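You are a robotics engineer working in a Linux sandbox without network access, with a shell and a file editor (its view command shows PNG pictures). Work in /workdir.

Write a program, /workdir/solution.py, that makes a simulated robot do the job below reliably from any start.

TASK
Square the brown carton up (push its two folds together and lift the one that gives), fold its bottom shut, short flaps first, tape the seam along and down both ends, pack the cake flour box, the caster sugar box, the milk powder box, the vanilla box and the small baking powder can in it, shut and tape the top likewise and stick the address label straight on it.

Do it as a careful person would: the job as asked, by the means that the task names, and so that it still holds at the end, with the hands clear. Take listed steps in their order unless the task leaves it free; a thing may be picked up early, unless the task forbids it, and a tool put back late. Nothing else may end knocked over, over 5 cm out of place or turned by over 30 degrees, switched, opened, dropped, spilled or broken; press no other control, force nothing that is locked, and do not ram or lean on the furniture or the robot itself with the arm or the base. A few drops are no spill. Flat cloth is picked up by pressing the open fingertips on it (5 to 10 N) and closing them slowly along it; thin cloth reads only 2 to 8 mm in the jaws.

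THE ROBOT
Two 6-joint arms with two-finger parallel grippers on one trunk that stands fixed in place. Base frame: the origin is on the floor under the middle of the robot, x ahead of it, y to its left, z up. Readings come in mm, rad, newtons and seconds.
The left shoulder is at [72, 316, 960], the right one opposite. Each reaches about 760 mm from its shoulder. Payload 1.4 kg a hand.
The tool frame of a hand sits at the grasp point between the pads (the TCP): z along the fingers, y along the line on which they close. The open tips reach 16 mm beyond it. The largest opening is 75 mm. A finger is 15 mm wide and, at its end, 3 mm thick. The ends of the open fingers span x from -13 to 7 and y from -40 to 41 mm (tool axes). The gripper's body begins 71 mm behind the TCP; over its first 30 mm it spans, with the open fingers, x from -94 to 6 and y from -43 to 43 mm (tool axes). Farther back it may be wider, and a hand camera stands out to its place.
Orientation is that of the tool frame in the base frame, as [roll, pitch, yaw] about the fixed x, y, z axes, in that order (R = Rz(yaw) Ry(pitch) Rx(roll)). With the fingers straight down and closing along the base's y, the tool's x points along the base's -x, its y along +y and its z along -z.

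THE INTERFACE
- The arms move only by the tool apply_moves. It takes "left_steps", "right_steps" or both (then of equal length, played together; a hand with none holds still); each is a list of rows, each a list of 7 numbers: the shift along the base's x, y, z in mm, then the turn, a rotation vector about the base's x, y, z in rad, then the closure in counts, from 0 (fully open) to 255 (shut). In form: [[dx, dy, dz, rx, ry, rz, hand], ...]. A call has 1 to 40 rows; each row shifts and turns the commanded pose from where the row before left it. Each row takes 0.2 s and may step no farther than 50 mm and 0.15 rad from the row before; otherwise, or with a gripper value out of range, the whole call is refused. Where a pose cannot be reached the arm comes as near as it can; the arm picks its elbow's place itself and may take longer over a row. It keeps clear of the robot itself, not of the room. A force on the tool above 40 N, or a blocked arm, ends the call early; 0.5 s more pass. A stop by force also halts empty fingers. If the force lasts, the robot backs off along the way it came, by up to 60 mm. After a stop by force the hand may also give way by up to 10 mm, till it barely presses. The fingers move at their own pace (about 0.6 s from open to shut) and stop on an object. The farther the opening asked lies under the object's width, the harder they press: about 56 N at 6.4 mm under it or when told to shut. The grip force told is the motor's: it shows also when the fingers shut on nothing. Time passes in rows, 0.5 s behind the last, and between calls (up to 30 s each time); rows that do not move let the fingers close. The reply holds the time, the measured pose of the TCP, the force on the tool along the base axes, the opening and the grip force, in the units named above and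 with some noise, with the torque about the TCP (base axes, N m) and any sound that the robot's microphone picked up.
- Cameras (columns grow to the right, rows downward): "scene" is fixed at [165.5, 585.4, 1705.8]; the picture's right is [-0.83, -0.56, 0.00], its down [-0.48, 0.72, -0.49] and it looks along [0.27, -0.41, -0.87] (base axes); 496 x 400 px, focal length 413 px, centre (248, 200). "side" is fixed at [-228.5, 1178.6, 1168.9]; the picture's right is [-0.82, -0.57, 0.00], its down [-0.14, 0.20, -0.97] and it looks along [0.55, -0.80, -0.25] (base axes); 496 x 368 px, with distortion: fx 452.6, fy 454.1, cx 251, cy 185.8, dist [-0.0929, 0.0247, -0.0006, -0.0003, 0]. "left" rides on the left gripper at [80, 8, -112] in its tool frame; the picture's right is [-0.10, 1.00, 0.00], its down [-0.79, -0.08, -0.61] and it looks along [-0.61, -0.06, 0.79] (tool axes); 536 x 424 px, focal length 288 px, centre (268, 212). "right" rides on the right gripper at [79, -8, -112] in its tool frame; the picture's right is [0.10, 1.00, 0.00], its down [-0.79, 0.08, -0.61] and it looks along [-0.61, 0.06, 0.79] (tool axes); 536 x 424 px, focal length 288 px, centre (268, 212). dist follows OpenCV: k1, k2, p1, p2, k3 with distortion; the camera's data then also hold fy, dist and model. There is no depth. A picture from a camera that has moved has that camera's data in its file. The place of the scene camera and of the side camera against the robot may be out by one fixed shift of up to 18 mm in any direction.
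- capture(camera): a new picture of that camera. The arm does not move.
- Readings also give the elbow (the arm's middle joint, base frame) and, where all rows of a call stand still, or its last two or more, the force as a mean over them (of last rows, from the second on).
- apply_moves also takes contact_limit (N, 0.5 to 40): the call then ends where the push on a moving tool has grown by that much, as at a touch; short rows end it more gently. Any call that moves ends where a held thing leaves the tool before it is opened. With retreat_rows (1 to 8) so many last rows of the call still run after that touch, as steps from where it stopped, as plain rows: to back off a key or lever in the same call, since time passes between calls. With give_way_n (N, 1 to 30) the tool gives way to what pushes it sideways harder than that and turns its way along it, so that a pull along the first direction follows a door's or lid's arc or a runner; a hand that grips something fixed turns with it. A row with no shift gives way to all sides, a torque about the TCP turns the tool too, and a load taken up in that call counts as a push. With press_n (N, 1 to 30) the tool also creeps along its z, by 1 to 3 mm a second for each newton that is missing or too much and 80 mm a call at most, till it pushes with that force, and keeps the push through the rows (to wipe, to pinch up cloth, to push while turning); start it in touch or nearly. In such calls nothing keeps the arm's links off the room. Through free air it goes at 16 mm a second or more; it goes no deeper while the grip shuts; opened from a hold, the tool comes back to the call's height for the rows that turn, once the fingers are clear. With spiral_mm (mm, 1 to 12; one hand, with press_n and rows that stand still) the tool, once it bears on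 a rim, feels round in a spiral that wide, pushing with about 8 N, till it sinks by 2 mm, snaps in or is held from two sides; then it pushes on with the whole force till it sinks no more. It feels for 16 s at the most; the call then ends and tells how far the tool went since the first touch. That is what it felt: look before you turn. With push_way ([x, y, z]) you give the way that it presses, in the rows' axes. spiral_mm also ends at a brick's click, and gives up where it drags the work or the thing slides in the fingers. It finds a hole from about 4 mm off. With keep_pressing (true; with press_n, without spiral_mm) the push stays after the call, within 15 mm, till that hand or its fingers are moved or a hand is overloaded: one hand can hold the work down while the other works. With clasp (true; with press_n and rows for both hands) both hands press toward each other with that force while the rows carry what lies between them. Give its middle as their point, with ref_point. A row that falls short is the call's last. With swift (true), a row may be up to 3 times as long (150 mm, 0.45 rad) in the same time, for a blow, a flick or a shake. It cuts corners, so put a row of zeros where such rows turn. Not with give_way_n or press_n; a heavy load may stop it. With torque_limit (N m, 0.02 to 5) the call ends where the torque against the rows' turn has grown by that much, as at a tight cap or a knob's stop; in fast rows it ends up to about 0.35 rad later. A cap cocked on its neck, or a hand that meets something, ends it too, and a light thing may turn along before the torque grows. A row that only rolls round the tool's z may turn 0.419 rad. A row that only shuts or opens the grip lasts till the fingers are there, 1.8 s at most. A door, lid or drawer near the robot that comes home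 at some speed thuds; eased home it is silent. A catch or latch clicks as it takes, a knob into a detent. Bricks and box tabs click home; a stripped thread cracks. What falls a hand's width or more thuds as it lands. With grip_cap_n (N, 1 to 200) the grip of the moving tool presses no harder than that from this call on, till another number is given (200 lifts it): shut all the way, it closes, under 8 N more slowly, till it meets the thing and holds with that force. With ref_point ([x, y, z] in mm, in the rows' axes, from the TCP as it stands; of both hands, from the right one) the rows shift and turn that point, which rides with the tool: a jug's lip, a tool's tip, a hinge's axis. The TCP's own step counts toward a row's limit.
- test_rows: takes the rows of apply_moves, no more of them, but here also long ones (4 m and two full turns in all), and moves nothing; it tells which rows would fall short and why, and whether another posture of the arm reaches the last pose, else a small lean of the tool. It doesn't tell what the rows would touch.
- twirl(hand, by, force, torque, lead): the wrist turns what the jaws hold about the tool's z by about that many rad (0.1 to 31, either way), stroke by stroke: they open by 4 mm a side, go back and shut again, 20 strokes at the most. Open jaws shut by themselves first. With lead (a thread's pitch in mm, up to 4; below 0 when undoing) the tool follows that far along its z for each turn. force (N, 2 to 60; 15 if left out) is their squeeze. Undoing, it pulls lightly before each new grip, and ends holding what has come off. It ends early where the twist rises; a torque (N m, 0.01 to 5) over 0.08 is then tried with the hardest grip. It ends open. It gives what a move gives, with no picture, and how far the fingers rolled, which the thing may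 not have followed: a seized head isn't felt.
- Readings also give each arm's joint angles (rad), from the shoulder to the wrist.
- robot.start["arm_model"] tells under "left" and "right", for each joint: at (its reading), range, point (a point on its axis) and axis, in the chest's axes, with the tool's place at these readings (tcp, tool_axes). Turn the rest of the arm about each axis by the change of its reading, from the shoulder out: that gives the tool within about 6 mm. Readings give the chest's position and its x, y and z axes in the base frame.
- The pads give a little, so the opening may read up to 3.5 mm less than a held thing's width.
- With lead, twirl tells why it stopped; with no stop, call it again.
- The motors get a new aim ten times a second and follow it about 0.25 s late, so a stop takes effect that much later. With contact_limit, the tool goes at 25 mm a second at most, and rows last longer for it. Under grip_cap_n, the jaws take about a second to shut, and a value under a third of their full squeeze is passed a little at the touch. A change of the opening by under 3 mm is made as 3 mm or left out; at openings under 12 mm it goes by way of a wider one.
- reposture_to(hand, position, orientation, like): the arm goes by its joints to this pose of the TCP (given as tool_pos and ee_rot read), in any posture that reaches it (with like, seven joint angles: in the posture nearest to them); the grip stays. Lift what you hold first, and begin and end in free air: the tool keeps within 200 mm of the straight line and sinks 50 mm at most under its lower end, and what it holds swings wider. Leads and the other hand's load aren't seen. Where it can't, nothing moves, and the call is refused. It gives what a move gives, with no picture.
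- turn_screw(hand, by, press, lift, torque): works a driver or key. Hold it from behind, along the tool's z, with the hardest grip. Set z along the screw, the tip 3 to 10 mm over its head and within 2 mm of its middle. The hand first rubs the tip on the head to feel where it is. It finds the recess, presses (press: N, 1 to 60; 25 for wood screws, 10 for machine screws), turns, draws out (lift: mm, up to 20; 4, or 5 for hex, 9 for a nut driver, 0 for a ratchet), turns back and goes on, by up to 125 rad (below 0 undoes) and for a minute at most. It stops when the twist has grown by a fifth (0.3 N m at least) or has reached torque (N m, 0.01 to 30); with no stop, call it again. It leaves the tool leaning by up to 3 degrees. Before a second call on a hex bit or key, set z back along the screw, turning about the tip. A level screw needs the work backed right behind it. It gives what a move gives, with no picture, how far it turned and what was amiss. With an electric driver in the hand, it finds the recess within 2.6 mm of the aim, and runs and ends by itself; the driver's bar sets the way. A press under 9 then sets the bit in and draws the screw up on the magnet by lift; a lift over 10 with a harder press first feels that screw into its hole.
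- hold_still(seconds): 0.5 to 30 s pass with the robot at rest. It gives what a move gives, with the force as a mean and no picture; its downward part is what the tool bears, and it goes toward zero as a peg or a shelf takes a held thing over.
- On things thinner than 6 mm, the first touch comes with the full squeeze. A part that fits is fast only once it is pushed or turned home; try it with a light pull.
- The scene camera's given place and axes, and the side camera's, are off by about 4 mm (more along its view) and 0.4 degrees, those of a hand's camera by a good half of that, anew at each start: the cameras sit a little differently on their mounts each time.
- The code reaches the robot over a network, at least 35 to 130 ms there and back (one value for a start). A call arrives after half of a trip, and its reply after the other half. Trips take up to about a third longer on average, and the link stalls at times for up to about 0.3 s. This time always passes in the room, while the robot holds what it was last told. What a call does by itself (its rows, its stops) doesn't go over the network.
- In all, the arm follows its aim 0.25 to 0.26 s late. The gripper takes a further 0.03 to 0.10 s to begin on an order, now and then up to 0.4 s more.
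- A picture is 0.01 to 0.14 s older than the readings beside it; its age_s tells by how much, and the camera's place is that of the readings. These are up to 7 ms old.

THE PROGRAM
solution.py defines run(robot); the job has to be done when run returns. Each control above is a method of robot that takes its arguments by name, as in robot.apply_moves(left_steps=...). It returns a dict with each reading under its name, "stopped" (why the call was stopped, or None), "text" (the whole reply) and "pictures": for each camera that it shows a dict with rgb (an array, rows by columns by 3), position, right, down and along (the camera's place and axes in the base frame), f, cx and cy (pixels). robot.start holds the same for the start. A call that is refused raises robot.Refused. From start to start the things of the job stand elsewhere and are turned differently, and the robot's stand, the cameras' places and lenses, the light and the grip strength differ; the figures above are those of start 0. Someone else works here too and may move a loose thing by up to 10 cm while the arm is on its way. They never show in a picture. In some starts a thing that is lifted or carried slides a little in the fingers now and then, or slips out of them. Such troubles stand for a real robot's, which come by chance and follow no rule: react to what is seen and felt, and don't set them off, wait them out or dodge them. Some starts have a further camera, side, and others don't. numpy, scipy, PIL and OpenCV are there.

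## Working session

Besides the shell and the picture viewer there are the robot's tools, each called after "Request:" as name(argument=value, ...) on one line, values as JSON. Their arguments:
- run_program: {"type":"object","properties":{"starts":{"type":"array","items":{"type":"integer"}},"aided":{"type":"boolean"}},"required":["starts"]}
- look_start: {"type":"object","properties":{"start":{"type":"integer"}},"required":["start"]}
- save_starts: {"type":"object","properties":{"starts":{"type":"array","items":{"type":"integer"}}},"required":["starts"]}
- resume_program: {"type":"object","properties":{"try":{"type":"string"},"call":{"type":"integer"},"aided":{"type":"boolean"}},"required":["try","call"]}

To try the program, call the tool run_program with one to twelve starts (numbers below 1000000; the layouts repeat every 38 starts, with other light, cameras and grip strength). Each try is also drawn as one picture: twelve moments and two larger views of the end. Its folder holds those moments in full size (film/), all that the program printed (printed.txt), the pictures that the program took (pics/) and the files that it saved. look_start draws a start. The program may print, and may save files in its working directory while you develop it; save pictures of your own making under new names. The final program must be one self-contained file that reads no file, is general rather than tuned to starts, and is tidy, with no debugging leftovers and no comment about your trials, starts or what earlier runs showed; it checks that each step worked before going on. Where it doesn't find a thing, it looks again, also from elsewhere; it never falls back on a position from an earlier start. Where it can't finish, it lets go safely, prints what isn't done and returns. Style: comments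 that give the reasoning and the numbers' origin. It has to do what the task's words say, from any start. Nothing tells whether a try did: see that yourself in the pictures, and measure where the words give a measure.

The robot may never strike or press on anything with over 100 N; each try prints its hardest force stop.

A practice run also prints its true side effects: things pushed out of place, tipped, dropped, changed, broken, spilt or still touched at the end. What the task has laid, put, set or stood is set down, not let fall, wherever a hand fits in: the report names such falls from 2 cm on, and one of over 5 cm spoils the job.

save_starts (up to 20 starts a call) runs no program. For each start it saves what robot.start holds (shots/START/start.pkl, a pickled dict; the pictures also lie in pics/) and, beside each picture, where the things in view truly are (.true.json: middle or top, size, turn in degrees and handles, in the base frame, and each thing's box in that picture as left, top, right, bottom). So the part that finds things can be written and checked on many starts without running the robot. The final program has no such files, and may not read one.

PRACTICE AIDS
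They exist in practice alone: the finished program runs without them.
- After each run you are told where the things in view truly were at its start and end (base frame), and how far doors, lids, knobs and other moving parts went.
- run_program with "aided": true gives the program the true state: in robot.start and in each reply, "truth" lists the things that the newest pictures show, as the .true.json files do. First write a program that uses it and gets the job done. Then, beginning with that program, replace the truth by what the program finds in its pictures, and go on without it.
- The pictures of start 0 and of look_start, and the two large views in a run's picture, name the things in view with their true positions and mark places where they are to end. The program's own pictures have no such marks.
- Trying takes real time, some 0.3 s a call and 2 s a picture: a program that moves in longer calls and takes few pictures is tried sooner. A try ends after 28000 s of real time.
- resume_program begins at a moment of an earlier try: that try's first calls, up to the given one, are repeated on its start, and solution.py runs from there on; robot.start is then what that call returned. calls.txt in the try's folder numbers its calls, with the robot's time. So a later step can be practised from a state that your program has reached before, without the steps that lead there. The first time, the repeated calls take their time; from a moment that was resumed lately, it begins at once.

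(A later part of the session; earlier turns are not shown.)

```bash
cd /workdir; ls; wc -l src/*.py; cat src/a_base.py src/b_robot.py
```

```text
__pycache__
build.py
crop.py
dev.py
ds.py
lagf.py
last.py
lay.py
maps.py
maps2.py
mock.py
montage.py
mv.py
old
pics
runs
shots
sol.py
solution.py
src
start0
truth.py
v
   213 src/a_base.py
   260 src/b_robot.py
   118 src/b_room.py
   189 src/c_calib.py
   219 src/c_sight.py
    94 src/d_carton.py
    44 src/e_things.py
   101 src/f_poses.py
   218 src/g_job.py
   203 src/h_erect.py
   129 src/i_shut.py
   166 src/j_tape.py
   148 src/k_move.py
   134 src/l_pack.py
    70 src/m_label.py
    62 src/z_run.py
  2368 total
from copy import copy
from functools import cached_property
from itertools import product

import cv2
import numpy as np
from scipy.linalg import block_diag
from scipy.optimize import least_squares
from scipy.sparse.csgraph import dijkstra
from scipy.spatial.distance import cdist
from scipy.spatial.transform import Rotation

# ----------------------------------------------------------------------------------------------
# Geometry. Lengths in mm; a pose is (point, rotation matrix) in the base frame.
# ----------------------------------------------------------------------------------------------
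X, Y, Z = np.eye(3)
LEFT, RIGHT = "left", "right"
SIDE = {LEFT: 1, RIGHT: -1}
OTHER = {LEFT: RIGHT, RIGHT: LEFT}


class Trouble(Exception):
    """A step could not be brought about; the message says which."""


def vec(*values):
    return np.array(values, float)


def unit(v):
    return np.asarray(v, float) / np.linalg.norm(v)


def sind(degrees):
    return np.sin(np.radians(degrees))


def cosd(degrees):
    return np.cos(np.radians(degrees))


def azimuth(v):
    return np.degrees(np.arctan2(v[1], v[0]))


def turned(rotvec):
    return cv2.Rodrigues(np.asarray(rotvec, float))[0]


def rot(axis, degrees):
    return turned(unit(axis) * np.radians(degrees))


def rotvec(R):
    return Rotation.from_matrix(R).as_rotvec()


def cross(a, b):
    return vec(a[1] * b[2] - a[2] * b[1], a[2] * b[0] - a[0] * b[2], a[0] * b[1] - a[1] * b[0])


def frame(z, x=None, y=None):
    """Axes with z as given, and x (or y) as near to the given direction as it can be."""
    z = unit(z)
    if y is None:
        y = cross(z, x)
    x = unit(cross(y, z))
    return np.column_stack([x, cross(z, x), z])


# ----------------------------------------------------------------------------------------------
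# The arms. robot.start["arm_model"], turned back to all joints at zero, gives these figures.
# ----------------------------------------------------------------------------------------------
JOINT_RANGE = np.array([[-2.583, 3.019], [-1.536, 2.059], [0.035, 3.054],
                        [-1.536, 1.536], [0.035, 3.107], [-2.059, 2.059]])
UPPER_ARM, FOREARM, FOREARM_KINK, WRIST_LINK = 264.0, np.hypot(245, 60), np.arctan2(60, 245), 74.0
WRIST_TO_TCP = vec(44, 0, 166.3)
JOINT_LEVER = vec(400, 400, 330, 230, 170, 110)    # about how far a radian of each joint moves the hand


def chain(hand, q):
    """Tool pose at joint angles q, and a point on each joint's axis with that axis."""
    s = SIDE[hand]
    out, across = vec(np.cos(q[0]), -s * np.sin(q[0]), 0), vec(s * np.sin(q[0]), np.cos(q[0]), 0)

    def leaning(angle):
        return out * np.sin(angle) + Z * np.cos(angle)

    foot = vec(60, 300 * s, 960)
    shoulder = foot + 20 * out
    elbow = shoulder + UPPER_ARM * leaning(q[1])
    knuckle = elbow + FOREARM * leaning(q[1] + q[2] - FOREARM_KINK)
    link, normal = leaning(q[1] + q[2] + q[3]), leaning(q[1] + q[2] + q[3] + np.pi / 2)
    wrist = knuckle + WRIST_LINK * link
    z = link * np.sin(q[4]) - s * across * np.cos(q[4])
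    x = normal * np.cos(q[5]) - s * cross(z, normal) * np.sin(q[5])
    R = np.column_stack([x, cross(z, x), z])
    points = np.array([foot, shoulder, elbow, knuckle, wrist, wrist])
    axes = np.array([-s * Z, across, across, across, -s * normal, -s * z])
    return wrist + R @ WRIST_TO_TCP, R, points, axes


def pose_at(hand, q):
    return chain(hand, q)[:2]


def joints_for(hand, p, R, offset=0.0):
    """Joint angles for a tool pose, and the room (rad) from their readings to the nearest limit; < 0: no reach."""
    s = SIDE[hand]
    wrist = p - R @ WRIST_TO_TCP - vec(60, 300 * s, 960)
    azimuth = np.arctan2(wrist[1], wrist[0])
    out = vec(np.cos(azimuth), np.sin(azimuth), 0)
    z = R[:, 2]
    pitch = np.arctan2(z @ out, z[2])
    if pitch < -1:
        pitch += 2 * np.pi
    normal = out * np.cos(pitch) - Z * np.sin(pitch)
    r, h = wrist @ out - 20 - WRIST_LINK * np.sin(pitch), wrist[2] - WRIST_LINK * np.cos(pitch)
    span = np.hypot(r, h)
    bend = np.arccos(np.clip((span ** 2 - UPPER_ARM ** 2 - FOREARM ** 2) / (2 * UPPER_ARM * FOREARM), -1, 1))
    q2 = np.arctan2(r, h) - np.arctan2(FOREARM * np.sin(bend), UPPER_ARM + FOREARM * np.cos(bend))
    q3 = bend + FOREARM_KINK
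    q = vec(-s * azimuth, q2, q3, pitch - q2 - q3, np.arccos(np.clip(-s * (z @ cross(Z, out)), -1, 1)),
            -s * np.arctan2(-(R[:, 1] @ normal), R[:, 0] @ normal))
    # The last 8 mm before the arm is stretched straight count as out of reach.
    stretch = (UPPER_ARM + FOREARM - 8 - span) / 100
    return q, min((q - offset - JOINT_RANGE[:, 0]).min(), (JOINT_RANGE[:, 1] - q + offset).min(), stretch)


def torques(hand, q, force, at):
    """Joint torques (N m) from a force (N) at a point given in tool axes."""
    p, R, points, axes = chain(hand, q)
    return np.einsum("ij,ij->i", np.cross((p + R @ at - points) / 1000, force), axes)


def own_weight(hand, q):
    """Joint torques (N m) from the links' weight; the masses (kg) are those usual for such an arm."""
    p, R, points, axes = chain(hand, q)
    links = [(1.24, (points[1] + points[2]) / 2), (0.85, (points[2] + points[3]) / 2),
             (0.46, 0.2 * points[3] + 0.8 * points[4]), (0.35, points[4] + 35 * R[:, 2]),
             (0.70, p + R @ vec(-40, 0, -85))]
    total = np.zeros(6)
    for k, (mass, centre) in enumerate(links):
        lever = (centre - points[:k + 2]) / 1000
        total[:k + 2] += 9.81 * mass * (lever[:, 0] * axes[:k + 2, 1] - lever[:, 1] * axes[:k + 2, 0])
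    return total


class View:
    """A picture with the pose of its camera (axes: right, down, along)."""

    def __init__(self, picture):
        self.rgb = np.ascontiguousarray(picture["rgb"])
        self.p = vec(*picture["position"])
        self.R = Rotation.from_matrix(np.array([picture["right"], picture["down"], picture["along"]]).T).as_matrix()
        self.f = picture["f"]
        # Pixel centres lie at whole numbers here, half a pixel off the camera's own count.
        self.centre = vec(picture["cx"], picture["cy"]) - 0.5
        self.free = np.ones(self.rgb.shape[:2], bool)
        self.colour_maps = {}

    def project(self, points):
        local = (np.asarray(points) - self.p) @ self.R
        return self.centre + self.f * local[..., :2] / np.maximum(local[..., 2:], 1.0)

    def rays(self, pixels):
        flat = (np.asarray(pixels, float) - self.centre) / self.f
        return np.concatenate([flat, np.ones(flat.shape[:-1] + (1,))], -1) @ self.R.T

    def on_level(self, pixels, z):
        rays = self.rays(pixels)
        return self.p + rays * ((z - self.p[2]) / np.minimum(rays[..., 2:], -1e-3))

    def shows(self, pixels):
        u, v = np.moveaxis(np.round(pixels).astype(int), -1, 0)
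        rows, columns = self.free.shape
        return (u > 2) & (u < columns - 3) & (v > 2) & self.free[np.clip(v, 0, rows - 1), np.clip(u, 0, columns - 1)]

    @cached_property
    def gradients(self):
        """Slopes to the right and downward, of log brightness and two colour contrasts: free of the exposure."""
        logs = np.log(cv2.GaussianBlur(self.rgb.astype(np.float32), (0, 0), 0.6) + 20)
        planes = logs @ np.float32([[1 / 3, 1, 0], [1 / 3, -1, 1], [1 / 3, 0, -1]])
        return [cv2.Scharr(planes, -1, *way, scale=1 / 32) * self.free[..., None] for way in ((1, 0), (0, 1))]

    def gradients_at(self, pixels):
        return np.concatenate([cv2.remap(g, np.float32(pixels), None, cv2.INTER_LINEAR) for g in self.gradients], -1)

    @cached_property
    def edge_maps(self):
        """For eight directions, at half size: the strongest such edge within 4 pixels, less what is usual there."""
        maps, gradients = [], np.concatenate([cv2.blur(g, (2, 2)) for g in self.gradients], -1)
        for angle in np.arange(8) * np.pi / 8:
            near = cv2.dilate(edge_strength(gradients, np.float32([-np.sin(angle), np.cos(angle)])), np.ones((6, 6)))
            near = cv2.GaussianBlur(near, (0, 0), 1.5)[::2, ::2]
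            maps.append(np.pad((near - cv2.blur(near, (21, 21))) * self.free[::2, ::2], 1))
        return np.array(maps)

    def half_size(self, pixels):
        """Rows and columns in the maps, which are of half the size and have a border of zeros."""
        last = (vec(*self.free.shape[::-1]) + 1) // 2 + 1
        return tuple(np.moveaxis(np.clip(pixels / 2 + 1.5, 0, last).astype(int), -1, 0)[::-1])

    def near_edges(self, pixels, directions):
        return self.edge_maps[(np.round(directions * 8 / np.pi).astype(int) % 8, *self.half_size(pixels))]

    def coloured(self, pixels, hue, saturation):
        """How much more of a colour there is at these pixels than all round them. Colour casts shift hues by 12 degrees."""
        if hue not in self.colour_maps:
            h, s, v = np.moveaxis(cv2.cvtColor(self.rgb.astype(np.float32) / 255, cv2.COLOR_RGB2HSV), -1, 0)
            like = (np.abs((h - hue + 180) % 360 - 180) < 18) * np.clip((s - saturation) / 0.15, 0, 1) * (v > 0.15) * self.free
            self.colour_maps[hue] = np.pad((cv2.blur(like, (5, 5)) - cv2.blur(like, (121, 121)))[::2, ::2], 1)
        return self.colour_maps[hue][self.half_size(pixels)]
# ----------------------------------------------------------------------------------------------
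# Moving the soft arms to true poses.
# ----------------------------------------------------------------------------------------------
# A joint comes to rest this far behind its command (measured on free moves, rad).
FRICTION_LAG = np.radians([0.35, 0.75, 0.9, 0.85, 0.8, 0.65])
# Motor torque for each radian of lag (N m), from the lag under known loads.
STIFFNESS = vec(80, 80, 80, 10, 10, 10)
# Give of the gears between a motor and its link (rad for each N m), from bundle-adjusted pictures.
GEAR_GIVE = np.radians([0.04, 0.04, 0.04, 0.35, 0.8, 0.5])
OPEN, SHUT = 0, 255


def jaws(width):
    """The closure in counts for an opening in mm."""
    return int(round(255 * (1 - np.clip(width, 0, 75) / 75)))


class Arm:
    """What is known of one arm: how its true joints differ from the read ones, and its command."""

    def __init__(self, hand, reading):
        self.hand = hand
        self.offset = np.zeros(6)    # true minus read joint angles, found from pictures
        self.give = GEAR_GIVE.copy()
        self.mount = np.zeros(6)     # error of the camera's stated place (mm) and turn (rad), tool axes
        self.bias = np.zeros(6)      # lag that friction and load don't explain, learnt while moving
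        self.way = np.zeros(6)       # the direction in which each joint moved last
        self.load = (0.0, np.zeros(3))    # weight (N) in the hand and its centre in tool axes
        self.held = None             # its shape, as balls in tool axes
        self.push = np.zeros(3)      # force (N) that it is to exert
        self.touch = vec(-3, 0, 16)  # the point, in tool axes, with which it does so
        self.grip = jaws(reading[hand + "_grip_width"])
        self.read(reading)
        self.command = self.read_pose
        self.aim = self.pose()

    def read(self, reading):
        h = self.hand
        self.read_pose = (vec(*reading[h + "_tool_pos"]), Rotation.from_euler("xyz", reading[h + "_ee_rot"]).as_matrix())
        self.q = joints_for(h, *self.read_pose)[0]
        self.force = vec(*reading.get(h + "_mean force", reading[h + "_contact_force"]))
        self.twist = vec(*reading[h + "_torque"])
        self.width = reading[h + "_grip_width"]

    def load_torque(self, q):
        return torques(self.hand, q, -self.load[0] * Z, self.load[1]) - torques(self.hand, q, self.push, self.touch)

    def true_minus_read(self, q):
        return self.offset + self.give * (own_weight(self.hand, q) + self.load_torque(q))

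    def pose(self):
        """The true pose of the tool."""
        return pose_at(self.hand, self.q + self.true_minus_read(self.q))

    def point(self, in_tool):
        p, R = self.pose()
        return p + R @ in_tool

    def reading_for(self, pose):
        """The joint readings at which the tool truly has this pose."""
        q = joints_for(self.hand, *pose)[0]
        return q - self.true_minus_read(q)

    def room(self, pose):
        return joints_for(self.hand, *pose[:2], self.offset)[1]

    def balls(self, q=None):
        return arm_balls(self.hand, joints_for(self.hand, *self.aim)[0] if q is None else q, self.width, self.held)

    def command_for(self, q):
        return q + self.bias + self.way * FRICTION_LAG - self.load_torque(q) / STIFFNESS

    def row_to(self, command):
        (p0, R0), (p1, R1) = self.command, command
        self.command = command
        return [*map(float, p1 - p0), *map(float, rotvec(R1 @ R0.T)), int(round(self.grip))]


def between(a, b, t):
    return a[0] + (b[0] - a[0]) * t, turned(rotvec(b[1] @ a[1].T) * t) @ a[1]


def distance(a, b):
    return max(np.linalg.norm(a[0] - b[0]), 250 * np.linalg.norm(rotvec(a[1] @ b[1].T)))


def spaced(way, count=None):
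    """Evenly spaced postures along a way through joint space, some 30 mm apart unless a count is given."""
    gone = np.r_[0, np.cumsum(np.linalg.norm(np.diff(way, axis=0) * JOINT_LEVER, axis=1) + 1e-6)]
    at = np.linspace(0, gone[-1], 1 + (count or int(gone[-1] / 30) + 1))[1:]
    return np.column_stack([np.interp(at, gone, joint) for joint in np.transpose(way)])


class Robot:
    """Both arms, moved along true poses."""

    def __init__(self, link):
        self.link = link
        self.arm = {hand: Arm(hand, link.start) for hand in SIDE}
        self.reading = link.start
        self.room = Room()

    def send(self, rows, **options):
        """Play rows for one hand or both."""
        for first in range(0, len(next(iter(rows.values()))), 40):
            self.reading = self.link.apply_moves(**{hand + "_steps": r[first:first + 40] for hand, r in rows.items()}, **options)
            for arm in self.arm.values():
                arm.read(self.reading)
            if self.reading["stopped"] or "out of reach" in self.reading["text"]:
                for arm in map(self.arm.get, rows):
                    arm.command, arm.aim = arm.read_pose, arm.pose()
                raise Trouble(self.reading["stopped"] or "a move fell short")

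    def follow(self, paths, speed=150.0, wait=0, **options):
        """Lead the hands through their lists of waypoints (of equal length) in straight lines.

        A waypoint is a pose, to which the force that the hand is to exert and then its closure may
        be added. speed is in mm/s, a radian of turn counting as 250 mm. wait rows stand still at the end.
        """
        points = {hand: [] for hand in paths}
        last = {hand: (*self.arm[hand].aim, self.arm[hand].push, self.arm[hand].grip) for hand in paths}
        for step in zip(*paths.values()):
            far = max(distance(point, last[hand]) for hand, point in zip(paths, step))
            count = max(1, int(np.ceil(far / min(0.2 * speed, 32.0) - 0.1)))
            for hand, point in zip(paths, step):
                a, b = last[hand], (*point, *last[hand][len(point):])
                points[hand] += [(*between(a, b, t), a[2] + (b[2] - a[2]) * t, a[3] + (b[3] - a[3]) * t)
                                 for t in np.arange(1, count + 1) / count]
                last[hand] = b
        for hand in paths:
            for point in points[hand]:
                if self.arm[hand].room(point[:2]) < -0.03:
                    raise Trouble(f"the {hand} arm cannot reach {np.round(point[0])}")
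        commands = {}
        for hand in paths:
            arm = self.arm[hand]
            turning_point = arm.reading_for(arm.aim)
            commands[hand] = []
            for p, R, push, grip in points[hand] + points[hand][-1:] * wait:
                arm.aim, arm.push = (p, R), push
                q = arm.reading_for(arm.aim)
                # The allowance for friction swings over as a joint turns back, within 0.4 degrees.
                arm.way = np.clip(arm.way + (q - turning_point) / 0.0035, -1, 1)
                turning_point = q
                commands[hand].append((*pose_at(hand, np.clip(arm.command_for(q), *(JOINT_RANGE + [0.01, -0.01]).T)), grip))
        self.play(commands, **options)

    def play(self, commands, **options):
        """Send commanded poses (and closures) as rows, splitting steps over the limits of 50 mm and 0.15 rad."""
        rows = {hand: [] for hand in commands}
        for step in zip(*commands.values()):
            starts = [self.arm[hand].command for hand in commands]
            parts = int(max(max(np.linalg.norm(b[0] - a[0]) / 49, np.linalg.norm(rotvec(b[1] @ a[1].T)) / 0.148)
                            for a, b in zip(starts, step))) + 1
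            for hand, a, b in zip(commands, starts, step):
                arm = self.arm[hand]
                arm.grip = b[2] if len(b) > 2 else arm.grip
                rows[hand] += [arm.row_to(between(a, b, (k + 1) / parts)) for k in range(parts)]
        self.send(rows, **options)

    def lead(self, hand, *waypoints, **options):
        self.follow({hand: waypoints}, **options)

    def lead_both(self, *stages, **options):
        """Each stage holds a waypoint for either hand."""
        self.follow({hand: [stage[hand] for stage in stages] for hand in SIDE}, **options)

    def shift(self, hand, by, **options):
        self.lead(hand, shifted(self.arm[hand].aim, by), **options)

    def swing(self, goals, **options):
        """Turn all joints evenly to the goals, which keeps them within their ranges."""
        ways = {hand: np.linspace(*(joints_for(hand, *end)[0] for end in (self.arm[hand].aim, goal)), 7)[1:] for hand, goal in goals.items()}
        self.follow({hand: [pose_at(hand, q) for q in way] for hand, way in ways.items()}, **options)

    def travel(self, goals, speed=220.0, **options):
        """Take hands to their goals by free ways: together if they stay apart, else one after the other."""
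        goals = {hand: goal for hand, goal in goals.items() if distance(goal, self.arm[hand].aim) > 0.5}
        if len(goals) == 2:
            ways = {hand: self.room.route(self.arm[hand], goal, None) for hand, goal in goals.items()}
            count = max(len(spaced(way)) for way in ways.values())
            ways = {hand: spaced(way, count) for hand, way in ways.items()}
            apart = [apartness(self.arm[LEFT].balls(a), self.arm[RIGHT].balls(b)) for a, b in zip(ways[LEFT], ways[RIGHT])]
            if min(apart) >= min(35, apart[0] - 2, apart[-1] - 2):
                return self.follow({hand: [pose_at(hand, q) for q in way] for hand, way in ways.items()}, speed, **options)
        # The hand whose goal lies farther from the other hand goes first.
        for hand in sorted(goals, key=lambda h: -apartness(self.arm[h].balls(joints_for(h, *goals[h][:2])[0]), self.arm[OTHER[h]].balls())):
            way = spaced(self.room.route(self.arm[hand], goals[hand], self.arm[OTHER[hand]].balls()))
            self.follow({hand: [pose_at(hand, q) for q in way]}, speed, **options)

    def settle(self, *hands, within=1.5, tries=3):
        """In free air: nudge the joints that friction has left off their aim."""
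        for _ in range(tries):
            commands = {}
            for hand in hands:
                arm = self.arm[hand]
                p, R = arm.pose()
                if max(np.linalg.norm(p - arm.aim[0]), 120 * np.linalg.norm(rotvec(R @ arm.aim[1].T))) < within:
                    continue
                q = arm.reading_for(arm.aim)
                error = q - arm.q
                off = np.abs(error) > np.radians([0.1, 0.12, 0.12, 0.25, 0.25, 0.4])
                onward = off & (error * arm.way > 0)
                arm.bias = np.clip(arm.bias + np.where(onward, 0.9 * error, 0.4 * error * off), -0.06, 0.06)
                arm.way = np.where(off & ~onward, 0.8 * np.sign(error), arm.way)
                commands[hand] = [pose_at(hand, arm.command_for(q))] * 2
            if not commands:
                return
            self.play(commands)

    def grip(self, closures, wait=2, **options):
        for hand, closure in closures.items():
            self.arm[hand].grip = closure
        self.play({hand: [self.arm[hand].command] * wait for hand in closures}, **options)

    def pause(self, seconds):
        self.link.hold_still(seconds=seconds)

    def look(self, hand):
        """A picture from a hand's camera, placed by the arm's true pose."""
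        arm = self.arm[hand]
        view = View(self.link.capture(camera=hand)["pictures"][hand])
        p, R = arm.read_pose
        view.hand, view.q, view.torque = hand, arm.q, own_weight(hand, arm.q) + arm.load_torque(arm.q)
        view.on_tool = R.T @ (view.p - p), R.T @ view.R
        place(view, arm)
        other = self.arm[OTHER[hand]]
        view.free = clear_of_fingers(view.rgb.shape[:2], arm.width) & clear_of(view, other.balls() + [0, 0, 0, 14])
        if arm.held is not None:
            view.free &= clear_of(view, carried(arm.held, *arm.pose()))
        return view


def place(view, arm, play=0.0):
    """Set a hand picture's pose from its joint readings; play is an extra turn of each joint."""
    p, R = pose_at(view.hand, view.q + arm.offset + arm.give * view.torque + play)
    view.p = p + R @ (view.on_tool[0] + arm.mount[:3])
    view.R = R @ turned(arm.mount[3:]) @ view.on_tool[1]
    # How far the camera may yet be shifted and turned: by the joints' play, and by 1 mm and 0.1 degrees more.
    by_play = camera_slopes(view)[0] * PLAY_SPREAD
    view.doubt = by_play @ by_play.T + np.diag(np.repeat([1, np.radians(0.1)], 3) ** 2)


def clear_of_fingers(shape, width):
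    """Where a hand's picture is not hidden by its own gripper (outlines read off such pictures)."""
    hidden = np.zeros(shape, np.uint8)
    hidden[295:] = 1
    inward = 2.0 * (75 - width) / 2
    for side in (-1, 1):
        outline = [(76 - inward, 156), (58 - inward, 172), (58 - 1.3 * inward, 300), (250 - 2.2 * inward, 300)]
        cv2.fillConvexPoly(hidden, np.int32([(268 + side * u, v) for u, v in outline]), 1)
    return hidden == 0


def clear_of(view, balls):
    hidden = np.zeros(view.free.shape, np.uint8)
    for pixel, depth, radius in zip(view.project(balls[:, :3]), (balls[:, :3] - view.p) @ view.R[:, 2], balls[:, 3]):
        if depth > radius + 20:
            cv2.circle(hidden, np.int32(pixel).tolist(), int(1.15 * view.f * radius / depth), 1, -1)
    return hidden == 0
```

```bash
cd /workdir; cat src/b_room.py src/c_calib.py
```

```text
# ----------------------------------------------------------------------------------------------
# Keeping clear: the things are boxes, and an arm is a cloud of points and balls.
# ----------------------------------------------------------------------------------------------
TABLE = 740.0


class Box:
    def __init__(self, p, R, size):
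        self.p, self.R, self.size = np.asarray(p, float), R, np.asarray(size, float)

    def corners(self):
        return self.p + (np.array(list(product((-0.5, 0.5), repeat=3))) * self.size) @ self.R.T


def gaps(balls, boxes):
    """The least distance from balls (x, y, z, radius) to each box; below zero they are inside."""
    axes = np.array([box.R for box in boxes])
    local = balls[:, :3] @ axes - np.einsum("bi,bij->bj", np.array([box.p for box in boxes]), axes)[:, None]
    over = np.abs(local) - np.array([box.size for box in boxes])[:, None] / 2
    return (np.linalg.norm(np.maximum(over, 0), axis=2) + np.minimum(over.max(2), 0) - balls[:, 3]).min(1)


def apartness(a, b):
    return (cdist(a[:, :3], b[:, :3]) - a[:, 3:] - b[:, 3]).min()


def carried(balls, p, R):
    return np.column_stack([p + balls[:, :3] @ R.T, balls[:, 3]])


def rod(a, b, radius, count):
    return np.column_stack([np.linspace(a, b, count), np.full(count, radius)])


# The gripper in tool axes, as stated and as measured in the scene camera's pictures: a finger is a
# wedge from its 20 x 3 mm end to its 110 x 25 mm root; behind come rail, motor and camera.
FINGER = np.vstack([rod((x0, y0, 16), (x1, y1, -58), 0, 8) for y0, y1 in ((0, 0), (3, 25))
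                    for x0, x1 in zip(np.linspace(-13, 7, 5), np.linspace(-107, 7, 5))])
HAND_BODY = np.vstack([rod((x, -33, -75), (x, 33, -75), 12, 5) for x in np.linspace(-88, -6, 5)]
                      + [rod((-44, 0, -110), (-44, 0, -170), 30, 3), rod((-83, 0, -98), (-83, 0, -98), 18, 1),
                         rod((0, 0, -122), (55, 0, -122), 8, 4), rod((82, -8, -123), (82, 8, -123), 21, 2)])


def arm_balls(hand, q, width, held=None):
    """The arm from the elbow on, with what it holds (balls in tool axes)."""
    p, R, points, axes = chain(hand, q)
    finger, normal = FINGER + [0, width / 2, 0, 0], -SIDE[hand] * axes[4]
    on_tool = [finger, finger * [1, -1, 1, 1], HAND_BODY] + ([] if held is None else [held])
    knuckle = points[3] - 40 * normal
    return np.vstack([carried(np.vstack(on_tool), p, R), rod(points[4] - 70 * normal, points[4] - 40 * normal, 32, 2),
                      rod(knuckle - 14 * axes[3], knuckle + 14 * axes[3], 35, 2), rod(points[2], points[3], 30, 8)])


class Room:
    """The things round the arms, each a list of boxes under its name."""

    def __init__(self):
        square = np.eye(3)
        self.things = {"table": [Box((700, 0, TABLE - 50), square, (1060, 1800, 100))],
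                       "robot": [Box((34, 0, 830), square, (268, 840, 66)), Box((0, 0, 1300), square, (70, 70, 900))]}

    def boxes(self, but=()):
        return [box for name, boxes in self.things.items() if name not in but for box in boxes]

    def clearance(self, balls, others=None, but=()):
        least = gaps(balls, self.boxes(but)).min()
        if others is not None:
            least = min(least, apartness(balls, others))
        return least

    def route(self, arm, goal, others, margin=24.0):
        """Postures that take an arm to a goal with the margin kept, save near ends that have less.

        The shortest way over a net of postures is tried, and where it fails that link is struck out.
        """
        hand, width = arm.hand, max(arm.width, 75 * (1 - arm.grip / 255))

        def free(q):
            return self.clearance(arm_balls(hand, q, width, arm.held), others)

        ends = [joints_for(hand, *pose[:2])[0] for pose in (arm.aim, goal)]
        allowed = [(pose, free(q)) for pose, q in zip((arm.aim, goal), ends)]

        def fine(q):
            here = pose_at(hand, q)
            return free(q) >= min(margin, *(have - 2 + 0.2 * np.linalg.norm(here[0] - pose[0]) for pose, have in allowed))

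        def steps(a, b):
            count = int(np.abs((b - a) * JOINT_LEVER).sum() / 22) + 1
            return [a + (b - a) * (k + 1) / count for k in range(count)]

        dice, nodes, verdicts = np.random.default_rng(0), list(ends), {}
        for spread in (0, 0.12, 0.25, 0.4, 0.5):
            if spread:
                near = [joints_for(hand, p + far * way, R)[0] for p, R in (arm.aim[:2], goal[:2]) for far in (250 * spread, 500 * spread)
                        for way in (Z, -R[:, 2], unit(Z - R[:, 2]), SIDE[hand] * Y, -X)]
                near += [ends[0] + dice.uniform(-0.1, 1.1) * (ends[1] - ends[0]) + dice.normal(0, spread, 6) for _ in range(50)]
                nodes += [q for q in np.clip(near, *(JOINT_RANGE + [0.06, -0.06]).T)
                          if joints_for(hand, *pose_at(hand, q))[1] > 0.03 and fine(q)]
            lengths = cdist(np.array(nodes) * JOINT_LEVER, np.array(nodes) * JOINT_LEVER) + 40
            for _ in range(120):
                for (i, j), good in verdicts.items():
                    lengths[i, j] *= good
                before = dijkstra(lengths, indices=0, return_predecessors=True)[1]
                if before[1] < 0:
                    break
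                way = [1]
                while way[0] != 0:
                    way.insert(0, before[way[0]])
                for i, j in zip(way, way[1:]):
                    if (i, j) not in verdicts:
                        between_them = steps(nodes[i], nodes[j])
                        verdicts[i, j] = verdicts[j, i] = all(map(fine, between_them[1::2] + between_them[::2]))
                    if not verdicts[i, j]:
                        break
                else:
                    return [nodes[i] for i in way]
        raise Trouble(f"the {hand} arm finds no free way to {np.round(goal[0])}")
# ----------------------------------------------------------------------------------------------
# Calibration: the joints' offsets, from how the same spots appear in pictures from many postures.
# ----------------------------------------------------------------------------------------------
def feature_tracks(views):
    """Spots seen in two or more pictures, as lists of (picture number, pixel)."""
    sift, matcher, found = cv2.SIFT_create(1200, contrastThreshold=0.015), cv2.BFMatcher(), []
    for view in views:
        keys, marks = sift.detectAndCompute(cv2.cvtColor(view.rgb, cv2.COLOR_RGB2GRAY), view.free.astype(np.uint8))
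        # OpenCV's SIFT reports places a quarter pixel too far right and down.
        found.append((np.array([k.pt for k in keys]).reshape(-1, 2) - 0.25, marks))
    parent = {}

    def root(item):
        while parent.setdefault(item, item) != item:
            item = parent[item]
        return item

    for i, a in enumerate(views):
        for j, b in enumerate(views[:i]):
            if min(len(found[i][0]), len(found[j][0])) < 12:
                continue
            pairs = np.array([(m.queryIdx, m.trainIdx) for m, second in matcher.knnMatch(found[i][1], found[j][1], k=2)
                              if m.distance < 0.75 * second.distance]).reshape(-1, 2)
            if len(pairs) < 10:
                continue
            flat_a, flat_b = (found[i][0][pairs[:, 0]] - a.centre) / a.f, (found[j][0][pairs[:, 1]] - b.centre) / b.f
            agree = cv2.findEssentialMat(flat_a, flat_b, np.eye(3), cv2.RANSAC, 0.99, 1 / a.f)[1]
            if agree is not None and agree.sum() >= 9:
                for m, n in pairs[agree.ravel() > 0]:
                    parent[root((i, m))] = root((j, n))
    groups = {}
    for item in list(parent):
        groups.setdefault(root(item), []).append(item)
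    return [[(i, found[i][0][k]) for i, k in group] for group in groups.values()
            if len({i for i, _ in group}) == len(group)]


def meeting_point(origins, directions):
    """The point nearest to several rays, and how well they fix it (0: parallel)."""
    d = directions / np.linalg.norm(directions, axis=1, keepdims=True)
    across = np.eye(3) - d[:, :, None] * d[:, None, :]
    total = across.sum(0)
    return np.linalg.solve(total + 1e-9 * np.eye(3), np.einsum("nij,nj->i", across, origins)), np.linalg.eigvalsh(total)[0]


def pixel_slopes(view, points):
    """How pixels move with their points (n, 2, 3) and with a shift and turn of the camera (n, 2, 6)."""
    lever = points - view.p
    local = lever @ view.R
    slope = np.zeros((len(points), 2, 3))
    slope[:, 0, 0] = slope[:, 1, 1] = 1
    slope[:, :, 2] = -local[:, :2] / local[:, 2:]
    slope = (view.f / local[:, 2])[:, None, None] * slope @ view.R.T
    return slope, np.concatenate([-slope, np.cross(slope, lever[:, None, :])], 2)


def camera_slopes(view):
    """How a hand camera shifts and turns with each joint (6, 6), and with its mount (6, 6)."""
    _, R, points, axes = chain(view.hand, view.q)
    return np.hstack([np.cross(axes, view.p - points), axes]).T, np.kron(np.eye(2), R)


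# Spread of the unknowns before any picture: joint offsets and play (measured over many postures), the
# gears' give, and the mount (the stated 2 mm and 0.25 degrees).
OFFSET_SPREAD = np.radians([0.6, 0.6, 0.6, 2.5, 2.5, 2.5])
PLAY_SPREAD = np.radians([0.18, 0.1, 0.1, 0.2, 0.2, 0.2])
ARM_SPREAD = np.r_[OFFSET_SPREAD, 0.5 * GEAR_GIVE, [1.5] * 3, np.radians([0.2] * 3)]


class Calibration:
    """Bundle adjustment over both arms' unknowns (18 each) and each picture's joint play (6)."""

    def __init__(self, arms, views):
        self.arms, self.views = arms, views
        self.values = np.zeros(36 + 6 * len(views))
        self.spread = np.r_[ARM_SPREAD, ARM_SPREAD, np.tile(PLAY_SPREAD, len(views))]
        self.apply()
        points, sightings = [], []
        for track in feature_tracks(views):
            origins = np.array([views[i].p for i, _ in track])
            point, firmness = meeting_point(origins, np.array([views[i].rays(pixel) for i, pixel in track]))
            # Keep what lies on or over the table, seen from two sides, and off by no more than 9 degrees.
            miss = max(np.linalg.norm(views[i].project(point) - pixel) for i, pixel in track)
            if firmness > 0.01 and miss < 45 and 150 < point[0] < 1100 and abs(point[1]) < 800 and 660 < point[2] < 1200:
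                sightings += [(i, len(points), *pixel) for i, pixel in track]
                points.append(point)
        self.points, sightings = np.array(points).reshape(-1, 3), np.array(sightings).reshape(-1, 4)
        self.seen_in, self.seen, self.pixels = sightings[:, 0].astype(int), sightings[:, 1].astype(int), sightings[:, 2:]
        self.miss = np.zeros(len(sightings))

    def apply(self):
        for k, hand in enumerate(SIDE):
            arm, own = self.arms[hand], self.values[18 * k:18 * k + 18]
            arm.offset, arm.give, arm.mount = own[:6].copy(), GEAR_GIVE + own[6:12], own[12:].copy()
        for i, view in enumerate(self.views):
            place(view, self.arms[view.hand], self.values[36 + 6 * i:42 + 6 * i])

    def camera_by_values(self, i):
        view, slopes = self.views[i], np.zeros((6, len(self.values)))
        by_joint, by_mount = camera_slopes(view)
        first = 18 * list(SIDE).index(view.hand)
        slopes[:, first:first + 18] = np.hstack([by_joint, by_joint * view.torque, by_mount])
        slopes[:, 36 + 6 * i:42 + 6 * i] = by_joint
        return slopes

    def step(self, tolerance, more=(0, 0)):
        """One Gauss-Newton step; sightings off by over tolerance pixels count less and less.

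        more: a further normal matrix and gradient over the cameras' shifts and turns, which are returned.
        """
        n, m = len(self.views), len(self.points)
        cameras, gradient = np.zeros((6 * n, 6 * n)), np.zeros(6 * n)
        mixed, own, own_gradient = np.zeros((6 * n, m, 3)), np.tile(1e-5 * np.eye(3), (m, 1, 1)), np.zeros((m, 3))
        for i, view in enumerate(self.views):
            mine, block = self.seen_in == i, slice(6 * i, 6 * i + 6)
            which = self.seen[mine]
            error = view.project(self.points[which]) - self.pixels[mine]
            self.miss[mine] = np.linalg.norm(error, axis=1)
            # A feature's place is good to about 0.4 pixels.
            weight = 1 / (0.4 * np.sqrt(1 + (self.miss[mine] / tolerance) ** 2))
            by_point, by_camera = (s * weight[:, None, None] for s in pixel_slopes(view, self.points[which]))
            error = error * weight[:, None]
            cameras[block, block] = np.einsum("nki,nkj->ij", by_camera, by_camera)
            gradient[block] = np.einsum("nki,nk->i", by_camera, error)
            mixed[block, which] = np.einsum("nki,nkj->inj", by_camera, by_point)
            own[which] += np.einsum("nki,nkj->nij", by_point, by_point)
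            own_gradient[which] += np.einsum("nki,nk->ni", by_point, error)
        inverse = np.linalg.inv(own)
        reduced = np.einsum("cmi,mij->cmj", mixed, inverse).reshape(6 * n, -1)
        cameras -= reduced @ mixed.reshape(6 * n, -1).T
        gradient -= reduced @ own_gradient.ravel()
        cameras, gradient = cameras + more[0], gradient + more[1]
        slopes = np.vstack([self.camera_by_values(i) for i in range(n)]) * self.spread
        normal = slopes.T @ cameras @ slopes + np.eye(len(self.values))
        change = -np.linalg.solve(normal, slopes.T @ gradient + self.values / self.spread)
        self.values += change * self.spread
        self.points -= np.einsum("mij,mj->mi", inverse, own_gradient + np.einsum("cmi,c->mi", mixed, slopes @ change))
        self.apply()
        return slopes @ change

    def solve(self):
        for k in range(22):
            self.step(max(0.6, 20 * 0.8 ** k))

    def refine(self, things, names):
        """Go on with the edges of the named things as well: their known sizes and heights fix scale and level."""
        free = vec(1, 1, 0, 0, 0, 1) > 0
        for reach in (4, 3, 2, 2, 1.5, 1.2, 1.2):
            more, equations = [0, 0], {}
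            for name in names:
                matrix, gradient = edge_equations(things[name], free, self.views, bulk_of(things, name), reach)
                own, mixed = np.linalg.inv(matrix[:3, :3] + 0.01 * np.eye(3)), matrix[:3, 3:]
                more = [more[0] + matrix[3:, 3:] - mixed.T @ own @ mixed, more[1] + gradient[3:] - mixed.T @ own @ gradient[:3]]
                equations[name] = own, mixed, gradient[:3]
            change = self.step(0.6, more)
            for name, (own, mixed, gradient) in equations.items():
                things[name] = things[name].changed(np.eye(6)[free].T @ -own @ (gradient + mixed @ change))


def pointing(tilt, toward=0.0, roll=0.0):
    """Tool axes with the fingers raised by tilt degrees from straight down, toward that azimuth."""
    return rot(Z, toward) @ rot(Y, -tilt) @ frame(-Z, x=-X) @ rot(Z, roll)


# Postures of the left arm for the survey (the right one mirrors them): place, tilt, azimuth, roll.
# They keep 200 mm over the table, short of the leaflet, and turn every wrist joint both ways.
SURVEY = [((235, 420, 1070), 17, 5, 0), ((350, 400, 1000), 8, 0, -40), ((340, 400, 1020), 45, -55, -25),
          ((330, 230, 1000), 55, -20, 45), ((290, 150, 1080), 20, -20, 0), ((370, 190, 1000), 22, -10, 65),
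          ((380, 220, 980), 40, 25, -60), ((260, 520, 1050), 12, 10, 30), ((330, 380, 1060), 25, 40, 10)]


def survey_pose(hand, place, tilt, toward, roll):
    s = SIDE[hand]
    return vec(*place) * [1, s, 1], pointing(tilt, s * toward, s * roll)


def survey(robot):
    """Look over the table from all survey postures and calibrate the arms from the pictures."""
    views = []
    for arm in robot.arm.values():
        arm.grip = SHUT    # shut fingers hide less of the picture
    for posture in SURVEY:
        robot.swing({hand: survey_pose(hand, *posture) for hand in SIDE}, speed=160, wait=2)
        views += [robot.look(hand) for hand in SIDE]
    calibration = Calibration(robot.arm, views)
    calibration.solve()
    for arm in robot.arm.values():
        arm.aim = arm.pose()
    return calibration
```

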